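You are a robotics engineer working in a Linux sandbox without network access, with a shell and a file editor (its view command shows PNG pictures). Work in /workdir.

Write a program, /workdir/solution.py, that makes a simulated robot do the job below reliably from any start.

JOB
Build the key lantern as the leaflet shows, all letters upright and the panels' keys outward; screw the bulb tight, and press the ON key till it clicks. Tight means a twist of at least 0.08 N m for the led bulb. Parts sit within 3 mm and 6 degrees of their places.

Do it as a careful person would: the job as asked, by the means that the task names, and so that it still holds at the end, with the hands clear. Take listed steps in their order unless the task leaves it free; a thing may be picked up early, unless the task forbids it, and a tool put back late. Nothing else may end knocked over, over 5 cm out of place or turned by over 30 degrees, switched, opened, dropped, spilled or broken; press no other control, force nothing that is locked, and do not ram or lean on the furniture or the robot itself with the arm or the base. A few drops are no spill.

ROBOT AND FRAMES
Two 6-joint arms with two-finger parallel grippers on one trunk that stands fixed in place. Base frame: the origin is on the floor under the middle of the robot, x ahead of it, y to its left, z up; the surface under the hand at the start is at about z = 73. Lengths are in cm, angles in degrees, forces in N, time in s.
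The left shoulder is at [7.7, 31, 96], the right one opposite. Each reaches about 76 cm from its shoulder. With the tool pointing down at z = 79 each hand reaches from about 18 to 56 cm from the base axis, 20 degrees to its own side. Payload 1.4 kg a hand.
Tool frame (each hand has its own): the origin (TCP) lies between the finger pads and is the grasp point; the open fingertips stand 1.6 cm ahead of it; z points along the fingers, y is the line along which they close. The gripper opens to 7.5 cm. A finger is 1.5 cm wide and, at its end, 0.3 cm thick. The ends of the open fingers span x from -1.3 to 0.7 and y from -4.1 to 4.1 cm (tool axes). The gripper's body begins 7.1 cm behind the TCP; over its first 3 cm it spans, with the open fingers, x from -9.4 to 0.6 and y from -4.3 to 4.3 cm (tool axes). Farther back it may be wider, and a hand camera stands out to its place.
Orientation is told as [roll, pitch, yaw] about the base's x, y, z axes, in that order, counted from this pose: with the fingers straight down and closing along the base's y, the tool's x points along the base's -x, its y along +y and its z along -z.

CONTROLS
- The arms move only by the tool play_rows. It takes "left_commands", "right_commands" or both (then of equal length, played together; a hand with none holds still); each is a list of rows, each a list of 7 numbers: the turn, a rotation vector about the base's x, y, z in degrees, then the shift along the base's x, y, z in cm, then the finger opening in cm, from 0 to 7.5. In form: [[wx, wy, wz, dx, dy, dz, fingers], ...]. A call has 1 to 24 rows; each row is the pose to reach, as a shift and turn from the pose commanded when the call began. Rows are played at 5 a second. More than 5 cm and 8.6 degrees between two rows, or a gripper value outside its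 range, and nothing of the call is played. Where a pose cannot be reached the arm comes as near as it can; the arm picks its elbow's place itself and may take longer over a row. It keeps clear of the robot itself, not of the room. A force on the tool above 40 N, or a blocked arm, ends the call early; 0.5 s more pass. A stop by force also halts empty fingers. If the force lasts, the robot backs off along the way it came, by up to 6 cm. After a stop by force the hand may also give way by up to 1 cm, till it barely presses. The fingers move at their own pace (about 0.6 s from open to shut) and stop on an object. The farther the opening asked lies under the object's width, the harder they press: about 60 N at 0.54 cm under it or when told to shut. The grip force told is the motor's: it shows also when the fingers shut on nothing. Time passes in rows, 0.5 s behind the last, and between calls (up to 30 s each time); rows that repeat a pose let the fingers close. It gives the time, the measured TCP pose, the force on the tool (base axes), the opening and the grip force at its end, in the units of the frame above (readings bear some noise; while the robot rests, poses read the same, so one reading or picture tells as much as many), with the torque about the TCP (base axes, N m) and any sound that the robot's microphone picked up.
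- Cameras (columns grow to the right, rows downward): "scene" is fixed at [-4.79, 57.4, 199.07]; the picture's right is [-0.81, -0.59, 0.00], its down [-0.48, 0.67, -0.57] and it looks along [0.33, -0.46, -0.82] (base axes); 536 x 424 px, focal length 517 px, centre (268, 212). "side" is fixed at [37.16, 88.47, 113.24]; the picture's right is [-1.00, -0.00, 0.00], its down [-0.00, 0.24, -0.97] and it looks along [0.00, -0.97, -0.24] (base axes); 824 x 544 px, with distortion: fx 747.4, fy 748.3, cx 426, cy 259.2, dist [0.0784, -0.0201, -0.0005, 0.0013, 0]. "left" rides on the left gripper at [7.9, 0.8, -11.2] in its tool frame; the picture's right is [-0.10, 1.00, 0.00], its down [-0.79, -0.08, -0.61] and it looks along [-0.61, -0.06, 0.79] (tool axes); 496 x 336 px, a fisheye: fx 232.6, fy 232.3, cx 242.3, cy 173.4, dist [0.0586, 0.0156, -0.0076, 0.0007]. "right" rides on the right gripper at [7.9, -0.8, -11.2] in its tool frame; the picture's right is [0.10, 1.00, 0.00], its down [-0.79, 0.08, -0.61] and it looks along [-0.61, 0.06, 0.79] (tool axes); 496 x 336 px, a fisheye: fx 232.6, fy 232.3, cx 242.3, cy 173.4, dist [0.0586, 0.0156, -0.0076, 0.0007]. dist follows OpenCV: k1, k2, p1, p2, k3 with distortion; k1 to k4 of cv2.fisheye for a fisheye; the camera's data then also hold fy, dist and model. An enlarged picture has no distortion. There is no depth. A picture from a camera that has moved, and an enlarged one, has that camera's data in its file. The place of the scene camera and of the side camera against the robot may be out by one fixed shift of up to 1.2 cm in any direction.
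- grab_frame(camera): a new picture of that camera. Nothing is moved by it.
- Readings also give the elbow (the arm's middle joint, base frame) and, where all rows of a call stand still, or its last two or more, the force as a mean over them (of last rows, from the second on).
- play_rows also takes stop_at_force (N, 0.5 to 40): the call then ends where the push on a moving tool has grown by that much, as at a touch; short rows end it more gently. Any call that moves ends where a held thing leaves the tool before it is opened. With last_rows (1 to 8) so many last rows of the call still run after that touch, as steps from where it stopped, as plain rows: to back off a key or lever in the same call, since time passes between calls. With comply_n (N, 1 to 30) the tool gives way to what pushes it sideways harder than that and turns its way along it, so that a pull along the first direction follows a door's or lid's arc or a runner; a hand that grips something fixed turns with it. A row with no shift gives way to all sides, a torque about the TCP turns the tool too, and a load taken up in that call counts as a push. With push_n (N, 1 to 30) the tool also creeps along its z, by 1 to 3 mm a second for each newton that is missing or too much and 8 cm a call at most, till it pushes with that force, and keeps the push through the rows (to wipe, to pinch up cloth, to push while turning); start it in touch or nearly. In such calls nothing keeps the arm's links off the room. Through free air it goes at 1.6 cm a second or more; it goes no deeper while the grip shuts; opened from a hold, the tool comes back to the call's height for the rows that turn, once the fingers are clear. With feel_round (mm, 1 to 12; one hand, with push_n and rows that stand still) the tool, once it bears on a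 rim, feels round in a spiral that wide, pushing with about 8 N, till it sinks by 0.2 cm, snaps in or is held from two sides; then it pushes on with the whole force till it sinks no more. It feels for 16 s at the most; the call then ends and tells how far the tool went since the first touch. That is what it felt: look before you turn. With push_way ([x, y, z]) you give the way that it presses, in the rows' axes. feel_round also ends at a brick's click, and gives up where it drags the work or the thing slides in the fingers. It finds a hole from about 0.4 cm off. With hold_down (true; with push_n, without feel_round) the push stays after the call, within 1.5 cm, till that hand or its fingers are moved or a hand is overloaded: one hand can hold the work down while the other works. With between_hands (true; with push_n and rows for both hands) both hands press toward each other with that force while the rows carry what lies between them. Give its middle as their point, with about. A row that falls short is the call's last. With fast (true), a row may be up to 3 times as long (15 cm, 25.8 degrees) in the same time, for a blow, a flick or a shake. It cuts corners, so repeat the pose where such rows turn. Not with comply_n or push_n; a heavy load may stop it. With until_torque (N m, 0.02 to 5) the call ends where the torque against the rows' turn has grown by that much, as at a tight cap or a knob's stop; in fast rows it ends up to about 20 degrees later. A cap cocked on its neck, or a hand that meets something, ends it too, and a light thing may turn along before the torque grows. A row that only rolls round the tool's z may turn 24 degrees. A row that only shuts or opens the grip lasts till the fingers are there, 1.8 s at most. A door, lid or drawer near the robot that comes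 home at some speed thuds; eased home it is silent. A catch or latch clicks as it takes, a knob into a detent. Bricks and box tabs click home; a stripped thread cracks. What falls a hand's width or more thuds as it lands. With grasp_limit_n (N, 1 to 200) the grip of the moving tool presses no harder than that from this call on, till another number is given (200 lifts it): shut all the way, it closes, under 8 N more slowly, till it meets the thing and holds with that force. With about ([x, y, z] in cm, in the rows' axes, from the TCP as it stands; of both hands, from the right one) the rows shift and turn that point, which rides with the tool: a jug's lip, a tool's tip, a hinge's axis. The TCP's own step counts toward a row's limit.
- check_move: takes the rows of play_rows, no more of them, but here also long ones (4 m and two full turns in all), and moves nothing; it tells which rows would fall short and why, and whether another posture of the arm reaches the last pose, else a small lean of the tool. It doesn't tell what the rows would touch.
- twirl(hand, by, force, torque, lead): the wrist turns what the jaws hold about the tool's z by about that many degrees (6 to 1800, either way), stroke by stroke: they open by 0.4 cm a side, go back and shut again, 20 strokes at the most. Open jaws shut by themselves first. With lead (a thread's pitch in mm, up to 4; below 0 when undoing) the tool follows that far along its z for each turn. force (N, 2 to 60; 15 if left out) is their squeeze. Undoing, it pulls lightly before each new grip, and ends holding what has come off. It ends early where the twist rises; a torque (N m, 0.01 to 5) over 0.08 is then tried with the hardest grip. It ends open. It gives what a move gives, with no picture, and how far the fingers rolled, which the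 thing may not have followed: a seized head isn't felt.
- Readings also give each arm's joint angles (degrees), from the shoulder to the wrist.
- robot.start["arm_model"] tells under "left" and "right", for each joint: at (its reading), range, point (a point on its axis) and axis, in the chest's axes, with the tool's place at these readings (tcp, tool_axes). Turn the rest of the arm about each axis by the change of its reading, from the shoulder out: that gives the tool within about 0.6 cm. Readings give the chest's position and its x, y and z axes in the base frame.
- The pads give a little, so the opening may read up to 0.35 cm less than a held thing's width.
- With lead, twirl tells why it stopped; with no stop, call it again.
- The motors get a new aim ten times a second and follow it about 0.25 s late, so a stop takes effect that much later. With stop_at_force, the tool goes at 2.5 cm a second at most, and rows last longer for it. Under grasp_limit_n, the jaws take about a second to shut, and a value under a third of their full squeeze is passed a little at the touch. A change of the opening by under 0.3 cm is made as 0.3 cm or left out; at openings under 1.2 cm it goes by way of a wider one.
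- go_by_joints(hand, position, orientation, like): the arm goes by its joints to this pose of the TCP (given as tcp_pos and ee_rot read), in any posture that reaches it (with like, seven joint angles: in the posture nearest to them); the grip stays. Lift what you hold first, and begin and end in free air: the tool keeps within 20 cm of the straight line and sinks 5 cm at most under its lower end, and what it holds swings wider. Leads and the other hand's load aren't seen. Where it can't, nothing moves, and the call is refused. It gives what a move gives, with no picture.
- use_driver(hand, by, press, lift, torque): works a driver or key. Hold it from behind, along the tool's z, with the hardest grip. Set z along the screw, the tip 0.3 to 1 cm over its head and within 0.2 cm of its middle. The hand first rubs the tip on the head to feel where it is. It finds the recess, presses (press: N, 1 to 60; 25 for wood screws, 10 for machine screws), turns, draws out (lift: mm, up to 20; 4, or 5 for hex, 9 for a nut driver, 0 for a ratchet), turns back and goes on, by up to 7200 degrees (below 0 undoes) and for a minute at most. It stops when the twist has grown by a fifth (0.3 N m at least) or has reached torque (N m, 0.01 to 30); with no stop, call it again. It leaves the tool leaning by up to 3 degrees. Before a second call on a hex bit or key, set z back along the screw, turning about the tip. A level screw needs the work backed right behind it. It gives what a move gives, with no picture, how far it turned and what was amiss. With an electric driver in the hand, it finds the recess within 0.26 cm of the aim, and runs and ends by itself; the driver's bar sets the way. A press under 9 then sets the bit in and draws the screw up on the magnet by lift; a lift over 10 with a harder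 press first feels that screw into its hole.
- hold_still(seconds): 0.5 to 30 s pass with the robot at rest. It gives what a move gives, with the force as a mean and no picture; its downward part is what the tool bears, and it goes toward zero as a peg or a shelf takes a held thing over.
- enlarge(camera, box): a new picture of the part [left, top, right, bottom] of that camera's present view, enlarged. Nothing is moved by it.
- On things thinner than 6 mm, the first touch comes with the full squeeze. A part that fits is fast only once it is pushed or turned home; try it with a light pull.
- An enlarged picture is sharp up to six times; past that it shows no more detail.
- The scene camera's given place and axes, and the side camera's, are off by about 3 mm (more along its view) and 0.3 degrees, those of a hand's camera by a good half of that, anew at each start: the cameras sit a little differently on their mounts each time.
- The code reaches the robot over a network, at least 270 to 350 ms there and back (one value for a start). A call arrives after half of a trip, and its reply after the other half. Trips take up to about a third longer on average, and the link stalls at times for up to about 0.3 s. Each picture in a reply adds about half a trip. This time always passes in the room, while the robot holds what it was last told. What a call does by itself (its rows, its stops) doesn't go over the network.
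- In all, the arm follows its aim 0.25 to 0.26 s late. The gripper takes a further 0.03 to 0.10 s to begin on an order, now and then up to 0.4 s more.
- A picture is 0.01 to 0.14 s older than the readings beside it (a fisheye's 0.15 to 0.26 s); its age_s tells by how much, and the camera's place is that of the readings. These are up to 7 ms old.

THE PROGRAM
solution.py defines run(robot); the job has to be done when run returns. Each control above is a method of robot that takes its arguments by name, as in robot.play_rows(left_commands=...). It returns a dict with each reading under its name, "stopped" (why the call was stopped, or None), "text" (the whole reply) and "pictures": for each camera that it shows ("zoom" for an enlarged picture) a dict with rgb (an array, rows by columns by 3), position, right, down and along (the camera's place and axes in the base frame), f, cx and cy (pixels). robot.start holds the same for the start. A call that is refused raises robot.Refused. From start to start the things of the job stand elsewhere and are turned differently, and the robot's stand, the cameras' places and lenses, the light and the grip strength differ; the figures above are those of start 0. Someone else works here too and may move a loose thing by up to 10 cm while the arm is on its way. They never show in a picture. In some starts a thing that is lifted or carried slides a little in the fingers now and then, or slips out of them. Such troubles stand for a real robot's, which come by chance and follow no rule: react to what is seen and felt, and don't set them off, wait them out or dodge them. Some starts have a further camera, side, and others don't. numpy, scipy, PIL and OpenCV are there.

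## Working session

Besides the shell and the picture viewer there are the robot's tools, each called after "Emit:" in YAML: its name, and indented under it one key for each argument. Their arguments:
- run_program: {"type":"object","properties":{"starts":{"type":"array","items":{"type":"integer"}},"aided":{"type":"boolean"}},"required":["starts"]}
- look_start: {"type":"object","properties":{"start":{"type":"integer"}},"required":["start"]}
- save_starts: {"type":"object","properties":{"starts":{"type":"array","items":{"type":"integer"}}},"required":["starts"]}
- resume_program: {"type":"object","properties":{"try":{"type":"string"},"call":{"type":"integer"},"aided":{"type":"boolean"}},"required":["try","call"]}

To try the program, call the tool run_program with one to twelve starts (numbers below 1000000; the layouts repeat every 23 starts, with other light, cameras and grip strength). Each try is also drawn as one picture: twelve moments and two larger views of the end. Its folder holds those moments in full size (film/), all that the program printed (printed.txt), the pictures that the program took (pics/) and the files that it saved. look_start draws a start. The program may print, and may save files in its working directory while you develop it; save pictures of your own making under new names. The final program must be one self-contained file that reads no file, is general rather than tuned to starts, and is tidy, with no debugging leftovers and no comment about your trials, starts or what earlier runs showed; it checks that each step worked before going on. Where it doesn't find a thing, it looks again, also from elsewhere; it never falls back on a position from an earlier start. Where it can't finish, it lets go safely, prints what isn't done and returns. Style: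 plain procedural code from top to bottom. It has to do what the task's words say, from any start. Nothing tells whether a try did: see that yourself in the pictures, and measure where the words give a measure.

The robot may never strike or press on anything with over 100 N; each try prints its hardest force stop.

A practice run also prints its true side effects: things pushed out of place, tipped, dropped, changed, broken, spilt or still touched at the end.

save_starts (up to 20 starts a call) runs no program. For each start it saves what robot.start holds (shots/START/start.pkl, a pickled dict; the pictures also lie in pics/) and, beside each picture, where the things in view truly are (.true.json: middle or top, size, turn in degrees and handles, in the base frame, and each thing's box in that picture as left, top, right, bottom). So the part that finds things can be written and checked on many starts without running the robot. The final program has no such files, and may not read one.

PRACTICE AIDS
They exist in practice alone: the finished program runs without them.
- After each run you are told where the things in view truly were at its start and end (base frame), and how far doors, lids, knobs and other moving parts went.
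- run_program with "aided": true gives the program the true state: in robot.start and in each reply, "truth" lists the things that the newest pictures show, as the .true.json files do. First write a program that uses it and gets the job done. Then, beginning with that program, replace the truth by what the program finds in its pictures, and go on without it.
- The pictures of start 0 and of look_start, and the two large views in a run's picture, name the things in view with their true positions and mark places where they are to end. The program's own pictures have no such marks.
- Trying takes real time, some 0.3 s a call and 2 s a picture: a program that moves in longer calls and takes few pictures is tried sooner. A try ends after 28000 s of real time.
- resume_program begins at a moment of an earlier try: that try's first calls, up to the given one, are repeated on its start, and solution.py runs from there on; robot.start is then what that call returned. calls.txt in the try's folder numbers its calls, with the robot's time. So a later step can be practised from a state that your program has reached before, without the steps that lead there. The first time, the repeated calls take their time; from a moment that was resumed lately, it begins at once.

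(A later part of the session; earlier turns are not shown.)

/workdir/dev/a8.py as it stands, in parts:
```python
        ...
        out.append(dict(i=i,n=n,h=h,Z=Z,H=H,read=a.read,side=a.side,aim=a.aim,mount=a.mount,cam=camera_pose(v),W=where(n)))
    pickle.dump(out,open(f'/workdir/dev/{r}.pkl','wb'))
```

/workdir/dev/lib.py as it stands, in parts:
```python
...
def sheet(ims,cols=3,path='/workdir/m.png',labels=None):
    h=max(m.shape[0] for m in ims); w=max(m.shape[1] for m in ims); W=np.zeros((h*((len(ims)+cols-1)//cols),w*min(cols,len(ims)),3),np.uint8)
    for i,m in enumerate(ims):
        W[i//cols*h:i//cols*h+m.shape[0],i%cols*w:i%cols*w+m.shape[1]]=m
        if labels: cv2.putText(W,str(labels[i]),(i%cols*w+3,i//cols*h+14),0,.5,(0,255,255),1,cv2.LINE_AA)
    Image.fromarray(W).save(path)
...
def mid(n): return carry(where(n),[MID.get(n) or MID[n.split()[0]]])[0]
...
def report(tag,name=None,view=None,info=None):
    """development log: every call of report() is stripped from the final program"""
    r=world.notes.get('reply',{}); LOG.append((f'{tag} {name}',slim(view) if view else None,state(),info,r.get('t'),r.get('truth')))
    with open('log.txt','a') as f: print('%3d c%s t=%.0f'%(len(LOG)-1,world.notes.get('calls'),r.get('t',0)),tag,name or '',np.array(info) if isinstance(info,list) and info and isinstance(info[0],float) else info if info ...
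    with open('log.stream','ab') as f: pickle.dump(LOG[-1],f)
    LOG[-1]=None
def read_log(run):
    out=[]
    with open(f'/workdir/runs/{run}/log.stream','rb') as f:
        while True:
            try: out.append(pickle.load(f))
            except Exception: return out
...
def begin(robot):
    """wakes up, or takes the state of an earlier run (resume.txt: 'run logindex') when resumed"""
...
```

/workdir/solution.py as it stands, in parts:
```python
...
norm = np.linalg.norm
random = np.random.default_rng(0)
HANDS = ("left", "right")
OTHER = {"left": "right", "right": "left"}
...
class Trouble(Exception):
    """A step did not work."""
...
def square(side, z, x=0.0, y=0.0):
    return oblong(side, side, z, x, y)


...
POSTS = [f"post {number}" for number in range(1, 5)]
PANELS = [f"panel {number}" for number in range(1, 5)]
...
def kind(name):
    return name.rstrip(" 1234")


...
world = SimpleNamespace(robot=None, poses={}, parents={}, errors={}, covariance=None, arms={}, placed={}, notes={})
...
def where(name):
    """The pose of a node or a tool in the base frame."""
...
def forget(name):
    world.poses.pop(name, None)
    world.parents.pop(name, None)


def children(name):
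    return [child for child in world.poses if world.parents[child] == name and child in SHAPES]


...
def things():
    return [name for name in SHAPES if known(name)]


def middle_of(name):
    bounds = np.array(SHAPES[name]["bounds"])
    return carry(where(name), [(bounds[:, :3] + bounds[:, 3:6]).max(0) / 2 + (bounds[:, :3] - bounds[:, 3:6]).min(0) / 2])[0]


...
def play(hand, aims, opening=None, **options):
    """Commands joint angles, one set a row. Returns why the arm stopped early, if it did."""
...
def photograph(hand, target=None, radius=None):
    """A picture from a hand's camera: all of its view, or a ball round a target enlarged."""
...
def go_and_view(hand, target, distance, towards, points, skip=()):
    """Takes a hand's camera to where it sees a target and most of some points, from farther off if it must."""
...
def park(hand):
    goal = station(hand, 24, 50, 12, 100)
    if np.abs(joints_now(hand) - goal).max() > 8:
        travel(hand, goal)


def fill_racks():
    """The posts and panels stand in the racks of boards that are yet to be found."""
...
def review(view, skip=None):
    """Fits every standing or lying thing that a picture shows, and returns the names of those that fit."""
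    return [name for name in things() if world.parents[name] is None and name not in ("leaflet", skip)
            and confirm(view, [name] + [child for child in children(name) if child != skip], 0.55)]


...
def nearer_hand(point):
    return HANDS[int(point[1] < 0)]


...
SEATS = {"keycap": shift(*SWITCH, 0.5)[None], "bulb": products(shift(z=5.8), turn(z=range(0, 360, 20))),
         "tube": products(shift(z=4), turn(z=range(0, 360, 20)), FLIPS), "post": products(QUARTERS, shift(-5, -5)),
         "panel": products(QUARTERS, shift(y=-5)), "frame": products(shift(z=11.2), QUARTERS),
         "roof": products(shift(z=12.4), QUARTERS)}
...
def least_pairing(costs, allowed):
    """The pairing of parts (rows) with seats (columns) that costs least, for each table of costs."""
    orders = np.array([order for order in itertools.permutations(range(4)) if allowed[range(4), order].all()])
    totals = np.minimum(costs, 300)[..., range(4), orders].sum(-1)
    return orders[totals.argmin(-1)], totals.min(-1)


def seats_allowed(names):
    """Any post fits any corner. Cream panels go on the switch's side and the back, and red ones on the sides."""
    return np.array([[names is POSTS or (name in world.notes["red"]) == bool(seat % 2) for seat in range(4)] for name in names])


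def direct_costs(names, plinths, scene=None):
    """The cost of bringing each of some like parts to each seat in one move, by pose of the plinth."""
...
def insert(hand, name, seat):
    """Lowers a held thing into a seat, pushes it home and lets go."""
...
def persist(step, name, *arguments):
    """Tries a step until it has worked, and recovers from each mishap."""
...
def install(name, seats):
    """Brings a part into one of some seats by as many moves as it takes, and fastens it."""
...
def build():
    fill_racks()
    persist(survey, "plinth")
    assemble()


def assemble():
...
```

View /workdir/runs/041_start1000/film.png

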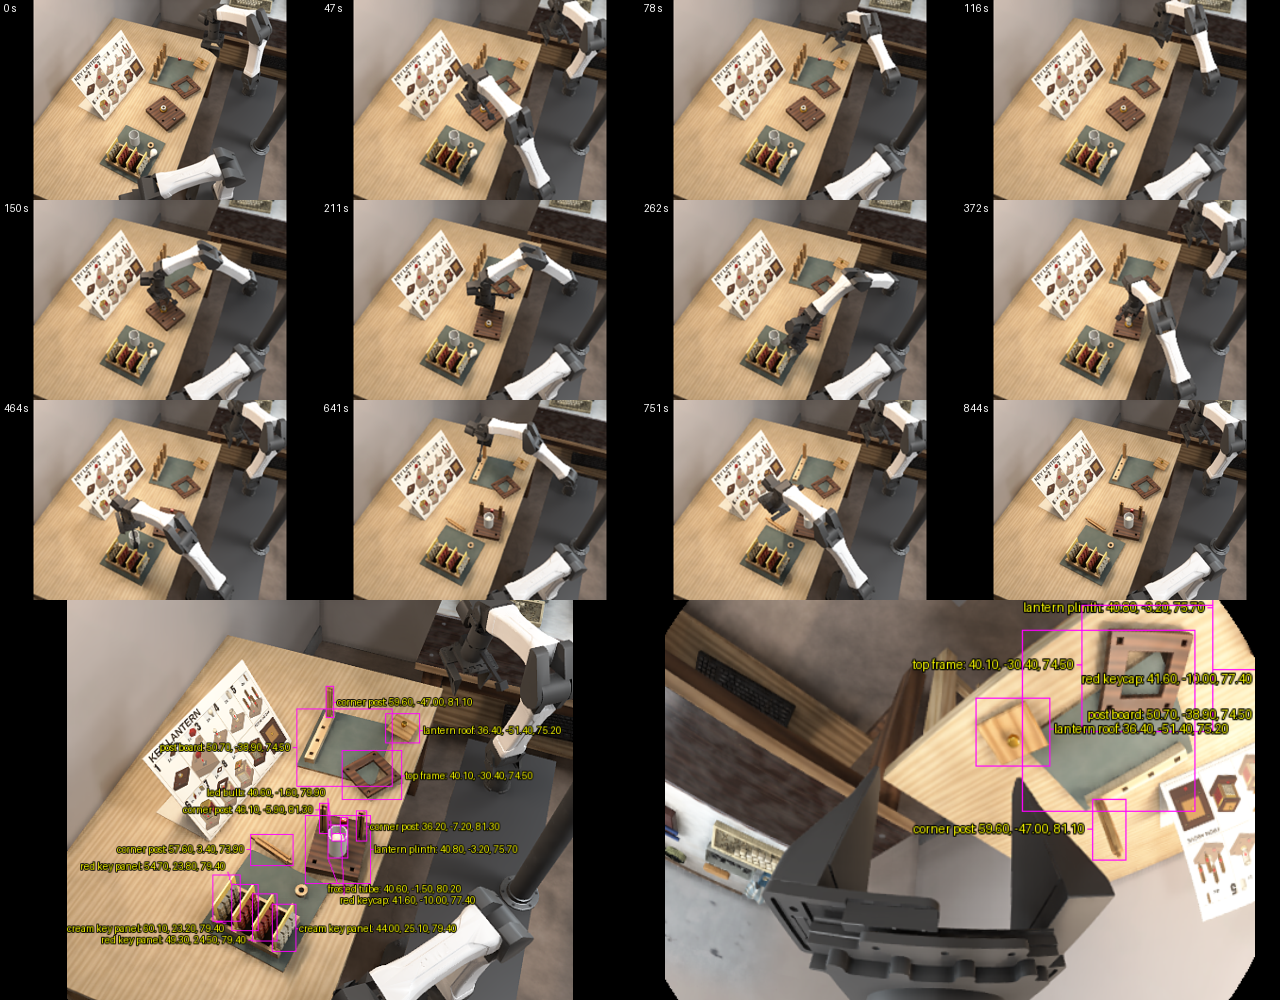

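```bash
cd /workdir; cat dev/lib.py; cat src/60_vision*; cat dev/sub.py
```

```text
"""Loads the program's parts into this module, with drawing helpers for development."""
import glob as _glob, os, sys, time, pickle, json
from PIL import Image
for _f in sorted(_glob.glob(os.environ.get('SRC','/workdir/src')+'/*.py')): exec(compile(open(_f).read(),_f,'exec'),globals())
np.set_printoptions(precision=2,suppress=True,linewidth=220)
def overlay(view,names=None,k=1.5):
    im=cv2.resize(view['rgb'],None,fx=k,fy=k,interpolation=cv2.INTER_CUBIC)
    for n in names or things():
        P,D,_=edge_samples(view,n)
        if not len(P): continue
        at,no,_=imaged(view,in_camera(view,n),P,D); off,sure=nearest_edges(view,at,no,3)
        for u,nn,o,s in zip(at,no,off,sure):
            t=nn[::-1]*(1,-1)*1.5
            cv2.line(im,tuple(int(v) for v in ((u-t)*k-.5)*16),tuple(int(v) for v in ((u+t)*k-.5)*16),(0,255,0) if s>.4 and abs(o)<1.5 else (0,80,255),1,cv2.LINE_AA,4)
    return im
def sheet(ims,cols=3,path='/workdir/m.png',labels=None):
    h=max(m.shape[0] for m in ims); w=max(m.shape[1] for m in ims); W=np.zeros((h*((len(ims)+cols-1)//cols),w*min(cols,len(ims)),3),np.uint8)
    for i,m in enumerate(ims):
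        W[i//cols*h:i//cols*h+m.shape[0],i%cols*w:i%cols*w+m.shape[1]]=m
        if labels: cv2.putText(W,str(labels[i]),(i%cols*w+3,i//cols*h+14),0,.5,(0,255,255),1,cv2.LINE_AA)
    Image.fromarray(W).save(path)
def remake(v):
    return {**v,'image':cv2.GaussianBlur(8*np.sqrt(v['rgb'].astype(np.float32)+4),(0,0),1.0),'maps':{}}
def slim(v): return {k:x for k,x in v.items() if k not in('image','maps','colours')}
def state():
    import copy
    arms={h:{k:(v if k!='lens' else {**v,'rgb':np.broadcast_to(np.uint8(0),v['rgb'].shape[:2]+(0,))}) for k,v in vars(a).items()} for h,a in world.arms.items()}
    return copy.deepcopy((snapshot(),arms,world.placed,{k:v for k,v in world.notes.items() if k!='reply'}))
def set_state(s):
    import copy
    s=copy.deepcopy(s)
    if np.shape(s[0][2]['left'])==(3,6):
        k=np.r_[0:18,21:39,42:SIZE]; C=np.zeros((SIZE,SIZE)); C[np.ix_(k,k)]=s[0][3]; s=((s[0][0],s[0][1],{h:np.r_[e.ravel(),0,0,0] for h,e in s[0][2].items()},C),*s[1:])
    restore(s[0]); world.arms={h:SimpleNamespace(**a) for h,a in s[1].items()}; world.placed=s[2]; world.notes={"tried":[],"askew":False,"moved":[],"heard":"",**s[3]}
TRUE={'plinth':'plinth','post board':'post board','panel board':'panel board','keycap':'keycap','bulb':'bulb','tube':'tube','frame':'frame','roof':'roof'}
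def layout_truth(s):
    th=[]
    for s2 in (s%23,s%23+23):
        for f in _glob.glob(f'/workdir/shots/{s2}/pics/*.true.json'):
            for t in json.load(open(f))['things']:
                if not any(u['name']==t['name'] and norm(np.subtract(u['centre'],t['centre']))<2 for u in th): th.append(t)
    return th
MID={'plinth':(0,-1.6,-.5),'post board':(0,0,.6),'panel board':(0,0,1.0),'keycap':(0,0,.68),'frame':(0,0,.6),'roof':(0,0,.85),'tube':(0,0,0),'bulb':(0,0,-1.1),'post':(0,0,5.15),'panel':(0,-.5,5.5)}
def mid(n): return carry(where(n),[MID.get(n) or MID[n.split()[0]]])[0]
def true_pose(n,t): return shift(*t['centre'])@turn(z=t['yaw'])@shift(*-np.array(MID.get(n) or MID[n.split()[0]]))
LOG=[]
def report(tag,name=None,view=None,info=None):
    """development log: every call of report() is stripped from the final program"""
    r=world.notes.get('reply',{}); LOG.append((f'{tag} {name}',slim(view) if view else None,state(),info,r.get('t'),r.get('truth')))
    with open('log.txt','a') as f: print('%3d c%s t=%.0f'%(len(LOG)-1,world.notes.get('calls'),r.get('t',0)),tag,name or '',np.array(info) if isinstance(info,list) and info and isinstance(info[0],float) else info if info is not None else '',file=f)
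    with open('log.stream','ab') as f: pickle.dump(LOG[-1],f)
    LOG[-1]=None
def read_log(run):
    out=[]
    with open(f'/workdir/runs/{run}/log.stream','rb') as f:
        while True:
            try: out.append(pickle.load(f))
            except Exception: return out
class Counted:
    """the robot, counting calls as calls.txt does"""
    def __init__(s,r,n=0): s.__dict__.update(r=r,n=n,start=r.start,Refused=r.Refused)
    def __getattr__(s,k):
        def f(**a):
            s.n+=1; world.notes['calls']=s.n; r=getattr(s.r,k)(**a)
            with open('texts.txt','a') as o: print(s.n,k,{x:y for x,y in a.items() if 'commands' not in x},[len(y) for x,y in a.items() if 'commands' in x],' | '.join(l for l in r.get('text','').split('\n') if not any(w in l for w in('joint angles','elbow','chest','truth')))[:900],file=o)
            return r
        return f
def begin(robot):
    """wakes up, or takes the state of an earlier run (resume.txt: 'run logindex') when resumed"""
    if robot.start['t']<0.5: wake_up(Counted(robot)); return False
    for line in open('/workdir/resume.txt'):
        run,i=line.split()
        if run.split('start')[1]==os.getcwd().split('start')[1].split('_')[0]: break
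    e=read_log(run)[int(i)]; set_state(e[2]); world.notes.setdefault("heard",""); world.notes.setdefault("moved",[]); world.notes["red"]=PANELS[1:3]; world.robot=Counted(robot,world.notes['calls']); world.notes['reply']=robot.start
    return True

# ---------------------------------------------------------------- matching edges

def project(lens, points):
    """Pixels for points in the camera's frame."""
    flat = points[..., :2] / np.maximum(points[..., 2:], 0.1)
    if lens.get("model") == "fisheye":
        radius = norm(points[..., :2], axis=-1, keepdims=True) + 1e-9
        angle = np.arctan2(radius, points[..., 2:])
        flat = points[..., :2] / radius * angle * np.polyval([*lens["dist"][::-1], 1], angle ** 2)
    return flat * (lens["f"], lens.get("fy", lens["f"])) + (lens["cx"], lens["cy"])


def photograph(hand, target=None, radius=None):
    """A picture from a hand's camera: all of its view, or a ball round a target enlarged."""
    arm = world.arms[hand]
    if target is None:
        picture = world.robot.grab_frame(camera=hand)["pictures"][hand]
    else:
        point, size = carry(inverse(where(CAMERAS[hand])), [target])[0], np.array(arm.lens["rgb"].shape[1::-1])
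        half = np.clip(arm.lens["f"] * np.arctan(radius / norm(point)), 42, 130)
        middle = np.clip(project(arm.lens, point), half, size - half)
        picture = world.robot.enlarge(camera=hand, box=np.r_[middle - half, middle + half].tolist())["pictures"]["zoom"]
    seen = backward(hand, camera_pose(picture) @ inverse(arm.mount))[0]
    arm.read = np.where(np.abs(seen - arm.read) < 0.15, (seen + arm.read) / 2, seen)
    image = cv2.GaussianBlur(8 * np.sqrt(picture["rgb"].astype(np.float32) + 4), (0, 0), 1.0)
    return {**picture, "hand": hand, "image": image, "maps": {}}


def outlines(form, eye):
    """The sharp edges of a shape, with the outlines that its round parts show to an eye."""
    lines = list(form["lines"])
    for x, y, r0, z0, r1, z1 in form["cones"]:
        away = eye[:2] - (x, y)
        cosine = (r0 + (r1 - r0) / (z1 - z0) * (eye[2] - z0)) / max(norm(away), 1e-6)
        for side in (-1, 1) * bool(abs(cosine) < 1):
            angle = np.arctan2(away[1], away[0]) + side * np.arccos(cosine)
            lines.append([(x + r * np.cos(angle), y + r * np.sin(angle), z) for r, z in ((r0, z0), (r1, z1))])
    for radius in form["balls"]:
        share = (radius / norm(eye)) ** 2
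        axes = np.linalg.svd(eye[None])[2]
        ring = share * eye + circle(radius * np.sqrt(1 - share), 0, count=36) @ axes[[1, 2, 0]]
        lines += [line for line in wires(ring)["lines"] if line[:, 2].min() > -0.65 * radius]
    return np.array(lines)


def hidden(points, eye, hulls):
    """Which points lie behind or in any of some convex hulls."""
    planes, starts = np.concatenate(hulls), np.cumsum([0] + [len(planes) for planes in hulls[:-1]])
    height = planes[:, :3] @ points.T + planes[:, 3:] + 0.03
    slope = planes[:, :3] @ (eye - points).T
    share = -height / np.where(np.abs(slope) < 1e-9, 1e-9, slope)
    enters = np.maximum.reduceat(np.where(slope < 0, share, 0), starts)
    leaves = np.minimum.reduceat(np.where(slope >= 0, share, 1), starts)
    return (np.maximum(enters, 0) < np.minimum(leaves, 1)).any(0)


def in_sight(hand, points, tool=None, skip=()):
    """Which points are hidden from a hand's camera by no thing and no hand, were the tool at a pose."""
    tool = where(hand) if tool is None else tool
    eye, clear = (tool @ world.poses[CAMERAS[hand]])[:3, 3], np.ones(len(points), bool)
    blockers = [(tool if each == hand else where(each), hand_hulls(world.arms[each].width), 20) for each in HANDS]
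    blockers += [(tool @ inverse(where(hand)) @ where(name) if name in load_of(hand) else where(name),
                  SHAPES[name]["hulls"], 20 if "board" in name else 13) for name in things() if name not in skip]
    for pose, hulls, size in blockers:
        back = inverse(pose)
        near = clear & (norm(np.cross(unit(points - eye), pose[:3, 3] - eye), axis=1) < size)
        if near.any():
            clear[near] = ~hidden(carry(back, points[near]), carry(back, [eye])[0], hulls)
    return clear


def in_camera(view, name):
    return inverse(where(CAMERAS[view["hand"]])) @ where(name)


def edge_samples(view, name):
    """Points along the visible edges of a thing: their places, directions and the length each stands for."""
    pose = in_camera(view, name)
    lines = outlines(SHAPES[name], inverse(pose)[:3, 3])
    ends = project(view, carry(pose, lines.reshape(-1, 3))).reshape(-1, 2, 2)
    pixels = norm(ends[:, 1] - ends[:, 0], axis=1)
    counts = np.clip(np.ceil(pixels / 8), 1, 150).astype(int) * (pixels > 2)
    index = np.repeat(np.arange(len(lines)), counts)
    shares = (np.arange(len(index)) - np.repeat(np.cumsum(counts) - counts, counts) + 0.5) / counts[index]
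    spans = (lines[:, 1] - lines[:, 0])[index]
    points = lines[index, 0] + shares[:, None] * spans
    seen = carry(pose, points)
    at = project(view, seen)
    keep = (seen[:, 2] > 3) & (at > 4).all(1) & (at < np.array(view["rgb"].shape[1::-1]) - 4).all(1)
    keep[keep] = in_sight(view["hand"], carry(where(name), points[keep]))
    return points[keep], unit(spans[keep]), (norm(spans, axis=1) / counts[index])[keep]


def imaged(view, pose, points, directions):
    """Where edge points show, their edges' normals, and how the pixels move with the thing's twist."""
    seen = carry(pose, points)
    at = project(view, seen)
    slopes = np.stack([project(view, seen + 0.001 * axis) - at for axis in pose[:3, :3].T], -1) / 0.001
    along = unit(np.einsum("nij,nj->ni", slopes, directions))
    return at, along[:, ::-1] * (1, -1), np.concatenate([np.cross(points[:, None], slopes), slopes], -1)


def nearest_edges(view, at, normals, span):
    """How far along each normal the likeliest edge lies, and how sure it is."""
    steps, profile = np.arange(-span - 2, span + 3), 0
    for side in (-1.5, 0, 1.5):
        grid = ((at + side * normals[:, ::-1] * (1, -1))[:, None] + steps[:, None] * normals[:, None] - 0.5).astype(np.float32)
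        profile = profile + cv2.remap(view["image"], grid, None, cv2.INTER_LINEAR, borderMode=cv2.BORDER_REPLICATE) / 3
    slope = norm(profile[:, 2:] - profile[:, :-2], axis=2) / 2
    before, here, after = slope[:, :-2], slope[:, 1:-1], slope[:, 2:]
    merit = ((here > before) & (here >= after)) * np.minimum(here, 4) * np.exp(-2 * (steps[2:-2] / span) ** 2)
    best = np.arange(len(at)), merit.argmax(1)
    a, b, c = before[best], here[best], after[best]
    offset = steps[2:-2][best[1]] + np.clip((a - c) / np.minimum(2 * (a - 2 * b + c), -1e-6), -0.5, 0.5)
    return offset, np.clip((b - 0.8) / 1.7, 0, 1) * (merit[best] > 0)


def edge_maps(view, radius):
    """For eight directions, how much of an edge of that direction lies within a radius of each pixel."""
    maps = view["maps"]
    if 0 not in maps:
        x, y = (cv2.Sobel(view["image"], cv2.CV_32F, *order) / 8 for order in ((1, 0), (0, 1)))
        xx, xy, yy = (cv2.GaussianBlur((a * b).sum(2), (0, 0), 1.0) for a, b in ((x, x), (x, y), (y, y)))
        maps[0] = []
        for angle in np.arange(8) * np.pi / 8:
            across = np.maximum(np.cos(angle) ** 2 * xx + np.sin(2 * angle) * xy + np.sin(angle) ** 2 * yy, 0)
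            strength = np.sqrt(across) - 1.3 * np.sqrt(np.maximum(xx + yy - across, 0))
            maps[0].append(np.clip((strength - 0.6) / 2.5, 0, 1).astype(np.float32))
    if radius not in maps:
        box = np.ones((radius + 1, radius + 1), np.uint8)
        maps[radius] = np.array([cv2.blur(cv2.dilate(item, box), box.shape) for item in maps[0]])
    return maps[radius]


def hunt(view, at, normals, motion, covariance):
    """Searches the poses that a covariance allows, from coarse to fine, for the twist that fits edges best."""
    root = np.linalg.cholesky(covariance + 1e-10 * np.eye(6))
    some = random.permutation(len(at))[:300]
    at, moves = at[some], motion[some].reshape(-1, 6) @ root
    _, gains, axes = np.linalg.svd(moves / np.sqrt(len(at)), full_matrices=False)
    if gains[0] < 1.2:
        return np.zeros(6)
    bins = np.round(np.arctan2(normals[some, 1], normals[some, 0]) * 8 / np.pi).astype(int) % 8
    moves, (height, width) = (axes @ moves.T).astype(np.float32), view["image"].shape[:2]
    radius = next((r for r in (2, 4, 8, 16) if np.prod(np.maximum(3 * gains / r, 1)) < 2000), 32)
    elite, spread = np.zeros((1, 6)), np.full(6, 1.3)
    for radius in [r for r in (32, 16, 8, 4, 2) if r <= radius] + [2]:
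        count = 3000 if len(elite) == 1 else 1200
        trials = np.r_[elite, elite[random.integers(len(elite), size=count)] + random.normal(size=(count, 6)) * spread]
        x, y = np.moveaxis((at.astype(np.float32) + (trials.astype(np.float32) @ moves).reshape(len(trials), -1, 2)).astype(np.int32), -1, 0)
        fit = edge_maps(view, radius).ravel()[(bins * height + np.clip(y, 0, height - 1)) * width + np.clip(x, 0, width - 1)]
        elite = trials[np.argsort(0.003 * (trials ** 2).sum(1) - fit.mean(1))[:16]]
        spread = np.minimum(0.45 * radius / gains, 0.6)
    return root @ axes.T @ elite[0]


def match(view, names):
    """Fits things that move together to a picture and updates the filter.

    Returns the share of edges found, and as evidence the length of those found less that of those missed.
    """
    camera, prior = CAMERAS[view["hand"]], world.covariance
    samples = {name: edge_samples(view, name) for name in names}
    if sum(len(points) for points, _, _ in samples.values()) < 15:
        return 0.0, -np.inf
    leader = relative_sensitivity(names[0], camera)
    doubt = leader @ prior @ leader.T
    moves = [(carry(link, points), directions @ link[:3, :3].T) for name, (points, directions, _) in samples.items()
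             for link in [inverse(where(names[0])) @ where(name)]]
    twist = hunt(view, *imaged(view, in_camera(view, names[0]), *map(np.concatenate, zip(*moves))), doubt)
    moved = prior @ leader.T @ np.linalg.solve(doubt + 1e-10 * np.eye(6), twist)
    correct(moved)
    for step, span in enumerate((7, 5, 4, 3, 3)):
        if step in (0, 2):
            samples = {name: edge_samples(view, name) for name in names}
        rows, information, pull, found = [], [], [], []
        for name, (points, directions, lengths) in samples.items():
            if len(points):
                at, normals, motion = imaged(view, in_camera(view, name), points, directions)
                slopes = np.einsum("ni,nij->nj", normals, motion)
                offset, sure = nearest_edges(view, at, normals, span)
                noise = 0.35 ** 2 + 0.018 ** 2 * (slopes[:, 3:] ** 2).sum(1)
                weights = sure * lengths / 1.5 / noise / (1 + offset ** 2 / (noise + (span / 4) ** 2))
                floor = np.eye(6) + (slopes.T * weights @ slopes) * np.r_[np.full(3, 0.001), np.full(3, 0.01)] ** 2
                information.append(np.linalg.solve(floor, slopes.T * weights @ slopes))
                pull.append(np.linalg.solve(floor, slopes.T @ (weights * offset)))
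                rows.append(relative_sensitivity(name, camera))
                found.append(np.c_[sure * np.exp(-offset ** 2 / (2 * noise + 1.5)), lengths])
        if not rows:
            return 0.0, -np.inf
        weighted = np.concatenate([item @ row for item, row in zip(information, rows)])
        gain = prior @ np.concatenate(rows).T
        gain = gain @ np.linalg.inv(np.eye(len(weighted)) + weighted @ gain)
        change = gain @ (np.concatenate(pull) + weighted @ moved) - moved
        correct(change)
        moved = moved + change
    posterior = prior - gain @ weighted @ prior
    world.covariance = (posterior + posterior.T) / 2
    found, lengths = np.concatenate(found).T
    return np.average(found, weights=lengths), (found - 0.45) @ lengths


def confirm(view, names, least=0.4):
    """Matches things and keeps the result only if enough of their edges are there."""
    saved = snapshot()
    quality = match(view, names)[0]
    if quality < least:
        restore(saved)
    return quality >= least


def plausible(view, name):
    """Whether a thing can be where it has been fitted: a held one reaches between the pads, and the bulb shows pale."""
    if world.parents[name] in HANDS:
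        pads = carry(inverse(world.poses[name]), [(x, 0, z) for x in (-0.6, 0.6) for z in (0, 0.8, 1.6)])
        if clearance(pads, 0.0, scene_of([(shift(), bounds) for bounds in SHAPES[name]["bounds"]])) > 0.4:
            return False
    return name != "bulb" or pale_globe(view)


def refit(view, name, angle, length, frame=None, utmost=15):
    """Matches a thing that may have moved a little, or much more if that fits clearly better. Returns the quality."""
    saved, results = snapshot(), []
    for scale, handicap in ((1, 0), (4, 0.05), (12, 0.08)):
        restore(saved)
        loosen(name, np.minimum(np.multiply(angle, scale), utmost), np.multiply(length, scale), frame)
        quality, evidence = match(view, [name])
        if not plausible(view, name) or np.isinf(evidence):
            quality, evidence = 0.0, -100.0
        results.append((evidence - handicap * (abs(evidence) + 12), quality, snapshot(), scale))
    _, quality, best, scale = max(results, key=lambda result: result[0])
    restore(best if quality > 0.45 else saved)
    report("refit", name, view, [quality, float(scale), *[result[0] for result in results]])
    return quality


def viewpoints(hand, target, distance, towards, count=12000):
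    """Free postures from which a hand's camera sees a target from about one of some directions, best first, and their costs."""
    out = unit(np.resize(towards, (count, 3)) + random.normal(size=(count, 3)) * 0.5)
    aside = unit(np.cross(out, random.normal(size=(count, 3))))
    rays = shift(*(target + out * distance * random.uniform(0.9, 1.35, (count, 1))).T)
    rays[:, :3, :3] = np.stack([np.cross(out, aside), aside, -out], -1)
    tools = rays @ turn(y=random.uniform(12, 19, count)) @ turn(x=random.uniform(-12, 12, count))
    joints, margin = reach(hand, tools @ shift(*-world.poses[CAMERAS[hand]][:3, 3]))
    costs = np.degrees(np.arccos((out @ towards.T).max(1))) + 0.25 * np.abs(joints - joints_now(hand)).max(1)
    order = np.argsort(costs)
    order = order[margin[order] > 5][:2500]
    order = order[room_for(hand, joints[order], obstacles(hand), 7.5) > 3] if len(order) else order
    order = np.r_[order[:30], order[30::len(order) // 70 + 1]]
    return list(zip(joints[order], costs[order]))


def go_and_view(hand, target, distance, towards, points, skip=()):
    """Takes a hand's camera to where it sees a target and most of some points, from farther off if it must."""
    best = (np.inf, None)
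    for farther in (0, 6, 12):
        for joints, cost in viewpoints(hand, target, distance + farther, unit(np.reshape(towards, (-1, 3)))):
            unseen = 1 - in_sight(hand, points, tool_at(hand, joints), skip).mean()
            best = min(best, (cost + 150 * unseen + 4 * farther, joints), key=lambda item: item[0])
        if best[0] < 110:
            break
    if best[1] is None:
        raise Trouble(f"the {hand} camera finds no place to look from")
    travel(hand, best[1], 7.5)
def sub(f,a,b,n=1):
    import glob
    f=glob.glob('/workdir/src/'+f+'*')[0] if f[0].isdigit() else f
    s=open(f).read(); assert a in s,(f,a); open(f,'w').write(s.replace(a,b) if n==0 else s.replace(a,b,n))
def put(f,name,text):
    """replaces a top-level function (text '' deletes it)"""
    import glob,re
    f=glob.glob('/workdir/src/'+f+'*')[0]; s=open(f).read(); i=s.index('def '+name+'('); m=re.search(r'\n\n\n(?=\S)',s[i:]); j=i+m.end() if m else len(s)
    open(f,'w').write((s[:i]+(text.strip('\n')+'\n\n\n' if text else '')+s[j:]).rstrip('\n')+'\n')
```

```bash
cd /workdir
cd dev; cat > z.py <<'E'
from lib import *
L=read_log('040_start315')
for t in L[355][5]: print(t)
E
python3 z.py | cut -c1-400
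```

```text
{'name': 'lantern plinth', 'centre': [37.6, 0.2, 75.7], 'size': [14.0, 17.2, 5.4], 'yaw': 6.0, 'tilt': 0, 'foot_top_z': [73.0, 78.4]}
{'name': 'frosted tube', 'centre': [37.4, 1.8, 80.2], 'size': [5.0, 5.0, 8.0], 'yaw': -136.0, 'tilt': 0, 'foot_top_z': [76.2, 84.2]}
{'name': 'corner post', 'centre': [41.9, 7.3, 81.3], 'size': [1.8, 1.8, 14.3], 'yaw': -174.0, 'tilt': 0, 'foot_top_z': [74.2, 88.5]}
{'name': 'corner post', 'centre': [32.9, -3.7, 81.4], 'size': [1.8, 1.8, 14.3], 'yaw': 6.0, 'tilt': 0, 'foot_top_z': [74.2, 88.5]}
{'name': 'corner post', 'centre': [42.8, -2.7, 81.3], 'size': [1.8, 1.8, 14.3], 'yaw': 96.0, 'tilt': 0, 'foot_top_z': [74.2, 88.5]}
{'name': 'corner post', 'centre': [31.9, 6.3, 81.3], 'size': [1.8, 1.8, 14.3], 'yaw': -84.0, 'tilt': 0, 'foot_top_z': [74.2, 88.5]}
{'name': 'cream key panel', 'centre': [36.9, 7.3, 81.7], 'size': [9.1, 1.4, 11.0], 'yaw': -175.0, 'tilt': 0, 'foot_top_z': [76.2, 87.2]}
{'name': 'red key panel', 'centre': [42.9, 2.4, 81.7], 'size': [9.1, 1.4, 11.0], 'yaw': 96.0, 'tilt': 0, 'foot_top_z': [76.2, 87.2]}
{'name': 'cream key panel', 'centre': [42.8, 28.6, 77.2], 'size': [9.1, 1.4, 11.0], 'yaw': -109.0, 'tilt': 90, 'foot_top_z': [75.9, 78.4]}
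{'name': 'red key panel', 'centre': [31.9, 1.3, 81.7], 'size': [9.1, 1.4, 11.0], 'yaw': -85.0, 'tilt': 0, 'foot_top_z': [76.2, 87.2]}
{'name': 'top frame', 'centre': [36.4, -22.8, 74.5], 'size': [12.6, 12.6, 1.2], 'yaw': -95.0, 'tilt': 0, 'foot_top_z': [73.9, 75.1]}
{'name': 'lantern roof', 'centre': [33.8, -47.5, 75.4], 'size': [8.2, 8.2, 3.3], 'yaw': 12.0, 'tilt': 11, 'foot_top_z': [72.8, 78.0]}
{'name': 'led bulb', 'centre': [37.4, 1.8, 79.9], 'size': [3.5, 3.5, 5.8], 'yaw': -152.0, 'tilt': 0, 'foot_top_z': [77.0, 82.9]}
{'name': 'red keycap', 'centre': [38.2, -6.7, 77.4], 'size': [1.8, 1.8, 1.4], 'yaw': 6.0, 'tilt': 0, 'foot_top_z': [76.7, 78.1]}
{'name': 'panel board', 'centre': [45.2, 23.7, 74.9], 'size': [25.0, 24.0, 3.9], 'yaw': -93.0, 'tilt': 0, 'foot_top_z': [73.0, 76.9]}
{'name': 'post board', 'centre': [44.8, -34.0, 74.5], 'size': [25.0, 24.0, 3.0], 'yaw': -90.0, 'tilt': 0, 'foot_top_z': [73.0, 76.0]}
```

```bash
cd /workdir; cat > dev/main.py <<'E'
import sys,os; sys.path.insert(0,'/workdir/dev')
import lib
from lib import *
import traceback
START=int(os.getcwd().split('start')[1].split('_')[0])
RNG=np.random.default_rng(START)
def hooks(todo):
    """things in todo slip out once, somewhere on their way to the plinth"""
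    old_insert,old_drive=lib.insert,lib.drive; armed=[]
    def insert2(hand,name,seat):
        if name in todo: todo.remove(name); armed.append(name)
        old_insert(hand,name,seat)
    def drive2(hand,path,opening=None,learn=False):
        if armed and armed[0] in children(hand):
            name=armed.pop(); k=int(RNG.integers(2,max(len(path)-2,3))); old_drive(hand,path[:k]); w=world.arms[hand].width
            report('INJECT',name,None,[float(k),len(path),*middle_of(name)])
            play(hand,[world.arms[hand].aim]*4,w+(2.0 if name in PANELS else 1.0)); play(hand,[world.arms[hand].aim]*4,0)
            raise Trouble('INJECTED drop')
        old_drive(hand,path,opening,learn)
    lib.insert,lib.drive=insert2,drive2
def record(name,seen):
    hand=world.parents[name]; under=middle_of(name); forget(name)
    report('fall0',name,photograph(hand),under)
    truth=world.robot.hold_still(seconds=0.5).get('truth') or world.notes['reply']['truth']
    c=[t for t in truth if kind(name)+'|' in t['name']+'|' and all(norm(np.subtract(t['centre'],q))>1.2 for q in seen+[mid(n) for n in things() if n!='leaflet'])]
    if not c: report('nofall',name); return
    t=min(c,key=lambda t:norm(np.subtract(t['centre'],under)[:2])); p=np.array(t['centre']); seen.append(p); report('truth',name,None,t)
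    for towards in ((-0.35,-0.25,1),(-0.2,0.45,1)):
        h=nearer_hand(p); park(OTHER[h]); go_and_view(h,p,26,towards,p[None]+square(3,1.5))
        v=photograph(h); review(v); report('fallwide',name,v,t); report('fallzoom',name,photograph(h,p,9.7),t)
def falls():
    fill_racks(); persist(survey,'plinth'); persist(place_plinth,'plinth'); persist(install,'tube',SEATS['tube']); seen=[]
    for names in (POSTS,PANELS):
        order=least_pairing(direct_costs(names,where('plinth')[None])[0],seats_allowed(names))[0]
        for row,name in enumerate(names):
            try: install(name,SEATS[kind(name)][[order[row]]])
            except Trouble as e:
                if 'INJECT' in str(e): record(name,seen)
                else: report('TROUBLE',name,None,str(e)); return
def run(robot):
    todo={' '.join(l.split()[1:]) for l in open('/workdir/drops.txt') if l.split()[:1]==[str(START)]}
    if START//1000==5: todo={*POSTS[2:],*PANELS}
    hooks(todo)
    resumed=begin(robot); t=time.process_time()
    try:
        if START//1000==5 and not resumed: falls()
        elif not resumed: build()
        else:
            if not os.path.exists('/workdir/site'): world.notes.setdefault('site',where('plinth'))
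            assemble()
    except Trouble as e: print(e)
    except Exception: print(traceback.format_exc()[-400:])
    try:
        for h in HANDS: park(h)
    except Exception: print('no park')
    print('cpu',round(time.process_time()-t),'placed',len(world.placed))
E
: > drops.txt; cp dev/main.py solution.py
```

```text
(no output)
```

Emit:
run_program:
  starts: [5000,5001]
  aided: true

```text
start 5000: the program ran to its end; ended at 649 s after 355 calls; force stops 0; side effects: lantern panel1 was dropped, not set down; lantern panel2 was dropped, not set down; lantern panel0 was dropped, not set down; lantern panel3 was dropped, not set down; picture: runs/042_start5000/film.png
truly, at the start (base frame, cm): lantern plinth middle [41.3, -20.2, 75.7], turned -66.0 degrees; frosted tube middle [51.2, -0.1, 77.9], turned 77.0 degrees; corner post middle [47.9, -38.1, 81.1], turned 90.0 degrees; corner post middle [47.9, -43.7, 81.1], turned 0.0 degrees; corner post middle [47.9, -49.3, 81.1], turned 90.0 degrees; corner post middle [47.9, -54.9, 81.1], turned -180.0 degrees; cream key panel middle [32.0, 14.9, 79.4], turned -94.0 degrees; red key panel middle [37.4, 14.5, 79.4], turned -94.0 degrees; cream key panel middle [48.1, 13.8, 79.4], turned -94.0 degrees; red key panel middle [42.8, 14.1, 79.4], turned -94.0 degrees; top frame middle [36.1, -39.0, 74.5], turned -177.0 degrees; lantern roof middle [27.3, -57.6, 75.5], turned -146.0 degrees; led bulb middle [43.8, 1.4, 75.3], turned -47.0 degrees; red keycap middle [43.9, -48.8, 74.6], turned 3.0 degrees; post board middle [39.2, -46.5, 74.5], turned -90.0 degrees; panel board middle [40.4, 9.3, 74.9], turned -94.0 degrees
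truly, at the end (base frame, cm): lantern plinth middle [32.1, -11.8, 75.7], turned 73.0 degrees; frosted tube middle [22.8, -27.4, 75.5], turned -60.0 degrees; corner post middle [24.4, -14.7, 81.3], turned -17.0 degrees; corner post middle [27.3, -5.1, 81.3], turned -107.0 degrees; corner post middle [49.4, -27.9, 73.9], turned 80.0 degrees; corner post middle [59.6, -41.0, 73.9], turned -28.0 degrees; cream key panel middle [22.0, 2.2, 73.7], turned -70.0 degrees; red key panel middle [30.1, 7.8, 76.9], turned -163.0 degrees; cream key panel middle [32.5, -0.7, 77.0], turned 75.0 degrees; red key panel middle [32.4, -10.0, 78.8], turned -17.0 degrees; top frame middle [36.1, -39.0, 74.5], turned -177.0 degrees; lantern roof middle [27.3, -57.6, 75.5], turned -146.0 degrees; led bulb middle [43.9, 1.5, 75.3], turned -46.0 degrees; red keycap middle [43.9, -48.8, 74.6], turned 3.0 degrees; post board middle [39.2, -46.5, 74.5], turned -90.0 degrees
cpu 61 placed 3

start 5001: the program ran to its end; ended at 475 s after 245 calls; force stops 0; side effects: lantern panel0 on the floor; picture: runs/042_start5001/film.png
truly, at the start (base frame, cm): lantern plinth middle [46.1, -9.2, 75.7], turned -33.0 degrees; frosted tube middle [52.9, 15.2, 77.9], turned -97.0 degrees; corner post middle [60.9, -31.4, 81.1], turned 87.0 degrees; corner post middle [60.6, -37.0, 81.1], turned -3.0 degrees; corner post middle [60.3, -42.5, 81.1], turned 87.0 degrees; corner post middle [60.0, -48.1, 81.1], turned 177.0 degrees; cream key panel middle [42.4, 26.3, 79.4], turned -97.0 degrees; red key panel middle [47.7, 25.6, 79.4], turned -97.0 degrees; cream key panel middle [58.4, 24.2, 79.4], turned -97.0 degrees; red key panel middle [53.1, 24.9, 79.4], turned -97.0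 degrees; top frame middle [40.5, -32.4, 74.5], turned -176.0 degrees; lantern roof middle [46.1, -52.2, 75.4], turned 129.0 degrees; led bulb middle [38.8, 13.7, 75.3], turned -140.0 degrees; red keycap middle [55.6, -43.7, 74.6], turned -7.0 degrees; panel board middle [50.4, 20.2, 74.9], turned -97.0 degrees; post board middle [51.8, -39.3, 74.5], turned -93.0 degrees
truly, at the end (base frame, cm): lantern plinth middle [40.9, -0.1, 75.7], turned 87.0 degrees; frosted tube middle [39.3, -0.1, 80.2], turned -119.0 degrees; corner post middle [44.0, -5.3, 81.3], turned 86.0 degrees; corner post middle [34.1, -4.8, 81.3], turned -2.0 degrees; corner post middle [52.0, -35.6, 75.4], turned 101.0 degrees; corner post middle [50.6, -48.1, 74.8], turned 56.0 degrees; cream key panel middle [13.5, 26.1, 0.7], turned -98.0 degrees; red key panel middle [47.7, 25.6, 79.4], turned -97.0 degrees; cream key panel middle [58.4, 24.2, 79.4], turned -97.0 degrees; red key panel middle [53.1, 24.9, 79.4], turned -97.0 degrees; top frame middle [40.5, -32.4, 74.5], turned -176.0 degrees; lantern roof middle [45.9, -52.2, 75.4], turned 129.0 degrees; led bulb middle [40.4, 17.1, 75.3], turned 153.0 degrees; red keycap middle [55.6, -43.7, 74.6], turned -7.0 degrees; post board middle [51.8, -39.3, 74.5], turned -93.0 degrees
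the left camera finds no place to look from
cpu 46 placed 3
```

```bash
cd /workdir/dev; grep -h "INJECT\|truth\|fallwide\|TROUBLE\|nofall" ../runs/042_start500*/log.txt | grep -v fallwide | cut -c1-210; cat > fs.py <<'E'
from lib import *
import glob
# fs.py PREFIX kind [tag] : sheet of the fall pictures
ims=[];lab=[]
for r in sorted(glob.glob('/workdir/runs/%s*'%sys.argv[1])):
    r=os.path.basename(r); last=None
    for i,e in enumerate(read_log(r)):
        if e[0].startswith('fallzoom '+sys.argv[2]) and e[0]!=last:
            last=e[0]; ims.append(cv2.resize(e[1]['rgb'],(300,300),interpolation=cv2.INTER_AREA)); lab.append(f"{r[-4:]}:{i} t{e[3]['tilt']} z{e[3]['centre'][2]}")
a=int(sys.argv[3]) if len(sys.argv)>3 else 0
print(len(ims)); sheet(ims[a:a+24],6,labels=lab[a:a+24])
E
python3 fs.py 042 p
```

```text
129 c213 t=407 INJECT post 3 [  8.    18.    42.31 -26.69  89.38]
131 c217 t=411 truth post 3 {'name': 'corner post', 'centre': [49.4, -27.9, 73.9], 'size': [1.8, 1.8, 14.3], 'yaw': 80.0, 'tilt': 90, 'foot_top_z': [73.0, 74.8]}
145 c235 t=436 INJECT post 4 [  2.    19.    49.81 -46.06  86.11]
147 c239 t=440 truth post 4 {'name': 'corner post', 'centre': [59.6, -41.0, 73.9], 'size': [1.8, 1.8, 14.3], 'yaw': -28.0, 'tilt': 90, 'foot_top_z': [73.0, 74.8]}
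159 c260 t=473 INJECT panel 1 [ 7.   16.   31.63  6.31 99.59]
161 c264 t=476 truth panel 1 {'name': 'cream key panel', 'centre': [22.5, 2.4, 74.0], 'size': [9.1, 1.4, 11.0], 'yaw': -65.0, 'tilt': 98, 'foot_top_z': [72.6, 75.4]}
173 c284 t=518 INJECT panel 2 [ 8.   22.   34.53  6.37 91.32]
175 c288 t=522 truth panel 2 {'name': 'red key panel', 'centre': [30.6, 7.3, 76.7], 'size': [9.1, 1.4, 11.0], 'yaw': -163.0, 'tilt': 72, 'foot_top_z': [73.3, 80.1]}
189 c307 t=559 INJECT panel 3 [12.   21.   32.89 -8.8  96.05]
191 c311 t=563 truth panel 3 {'name': 'red key panel', 'centre': [31.3, -8.3, 81.3], 'size': [9.1, 1.4, 11.0], 'yaw': -42.0, 'tilt': 33, 'foot_top_z': [75.6, 87.0]}
209 c342 t=623 INJECT panel 4 [ 17.    23.    36.4  -10.38  96.21]
211 c346 t=626 truth panel 4 {'name': 'red key panel', 'centre': [32.4, -10.0, 78.8], 'size': [9.1, 1.4, 11.0], 'yaw': -17.0, 'tilt': 71, 'foot_top_z': [75.7, 81.8]}
105 c192 t=378 INJECT post 3 [  4.    21.    60.43 -34.34  88.94]
107 c196 t=382 truth post 3 {'name': 'corner post', 'centre': [52.0, -35.6, 75.4], 'size': [1.8, 1.8, 14.3], 'yaw': 101.0, 'tilt': 83, 'foot_top_z': [73.7, 77.2]}
119 c214 t=416 INJECT post 4 [  7.    28.    60.45 -39.66  96.44]
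121 c218 t=420 truth post 4 {'name': 'corner post', 'centre': [50.6, -48.1, 74.8], 'size': [1.8, 1.8, 14.3], 'yaw': 56.0, 'tilt': 90, 'foot_top_z': [73.9, 75.7]}
135 c240 t=463 INJECT panel 1 [ 8.   16.   39.65  8.16 93.58]
137 c244 t=467 truth panel 1 {'name': 'cream key panel', 'centre': [13.5, 26.1, 0.7], 'size': [9.1, 1.4, 11.0], 'yaw': -98.0, 'tilt': 90, 'foot_top_z': [0.0, 1.4]}
8
```

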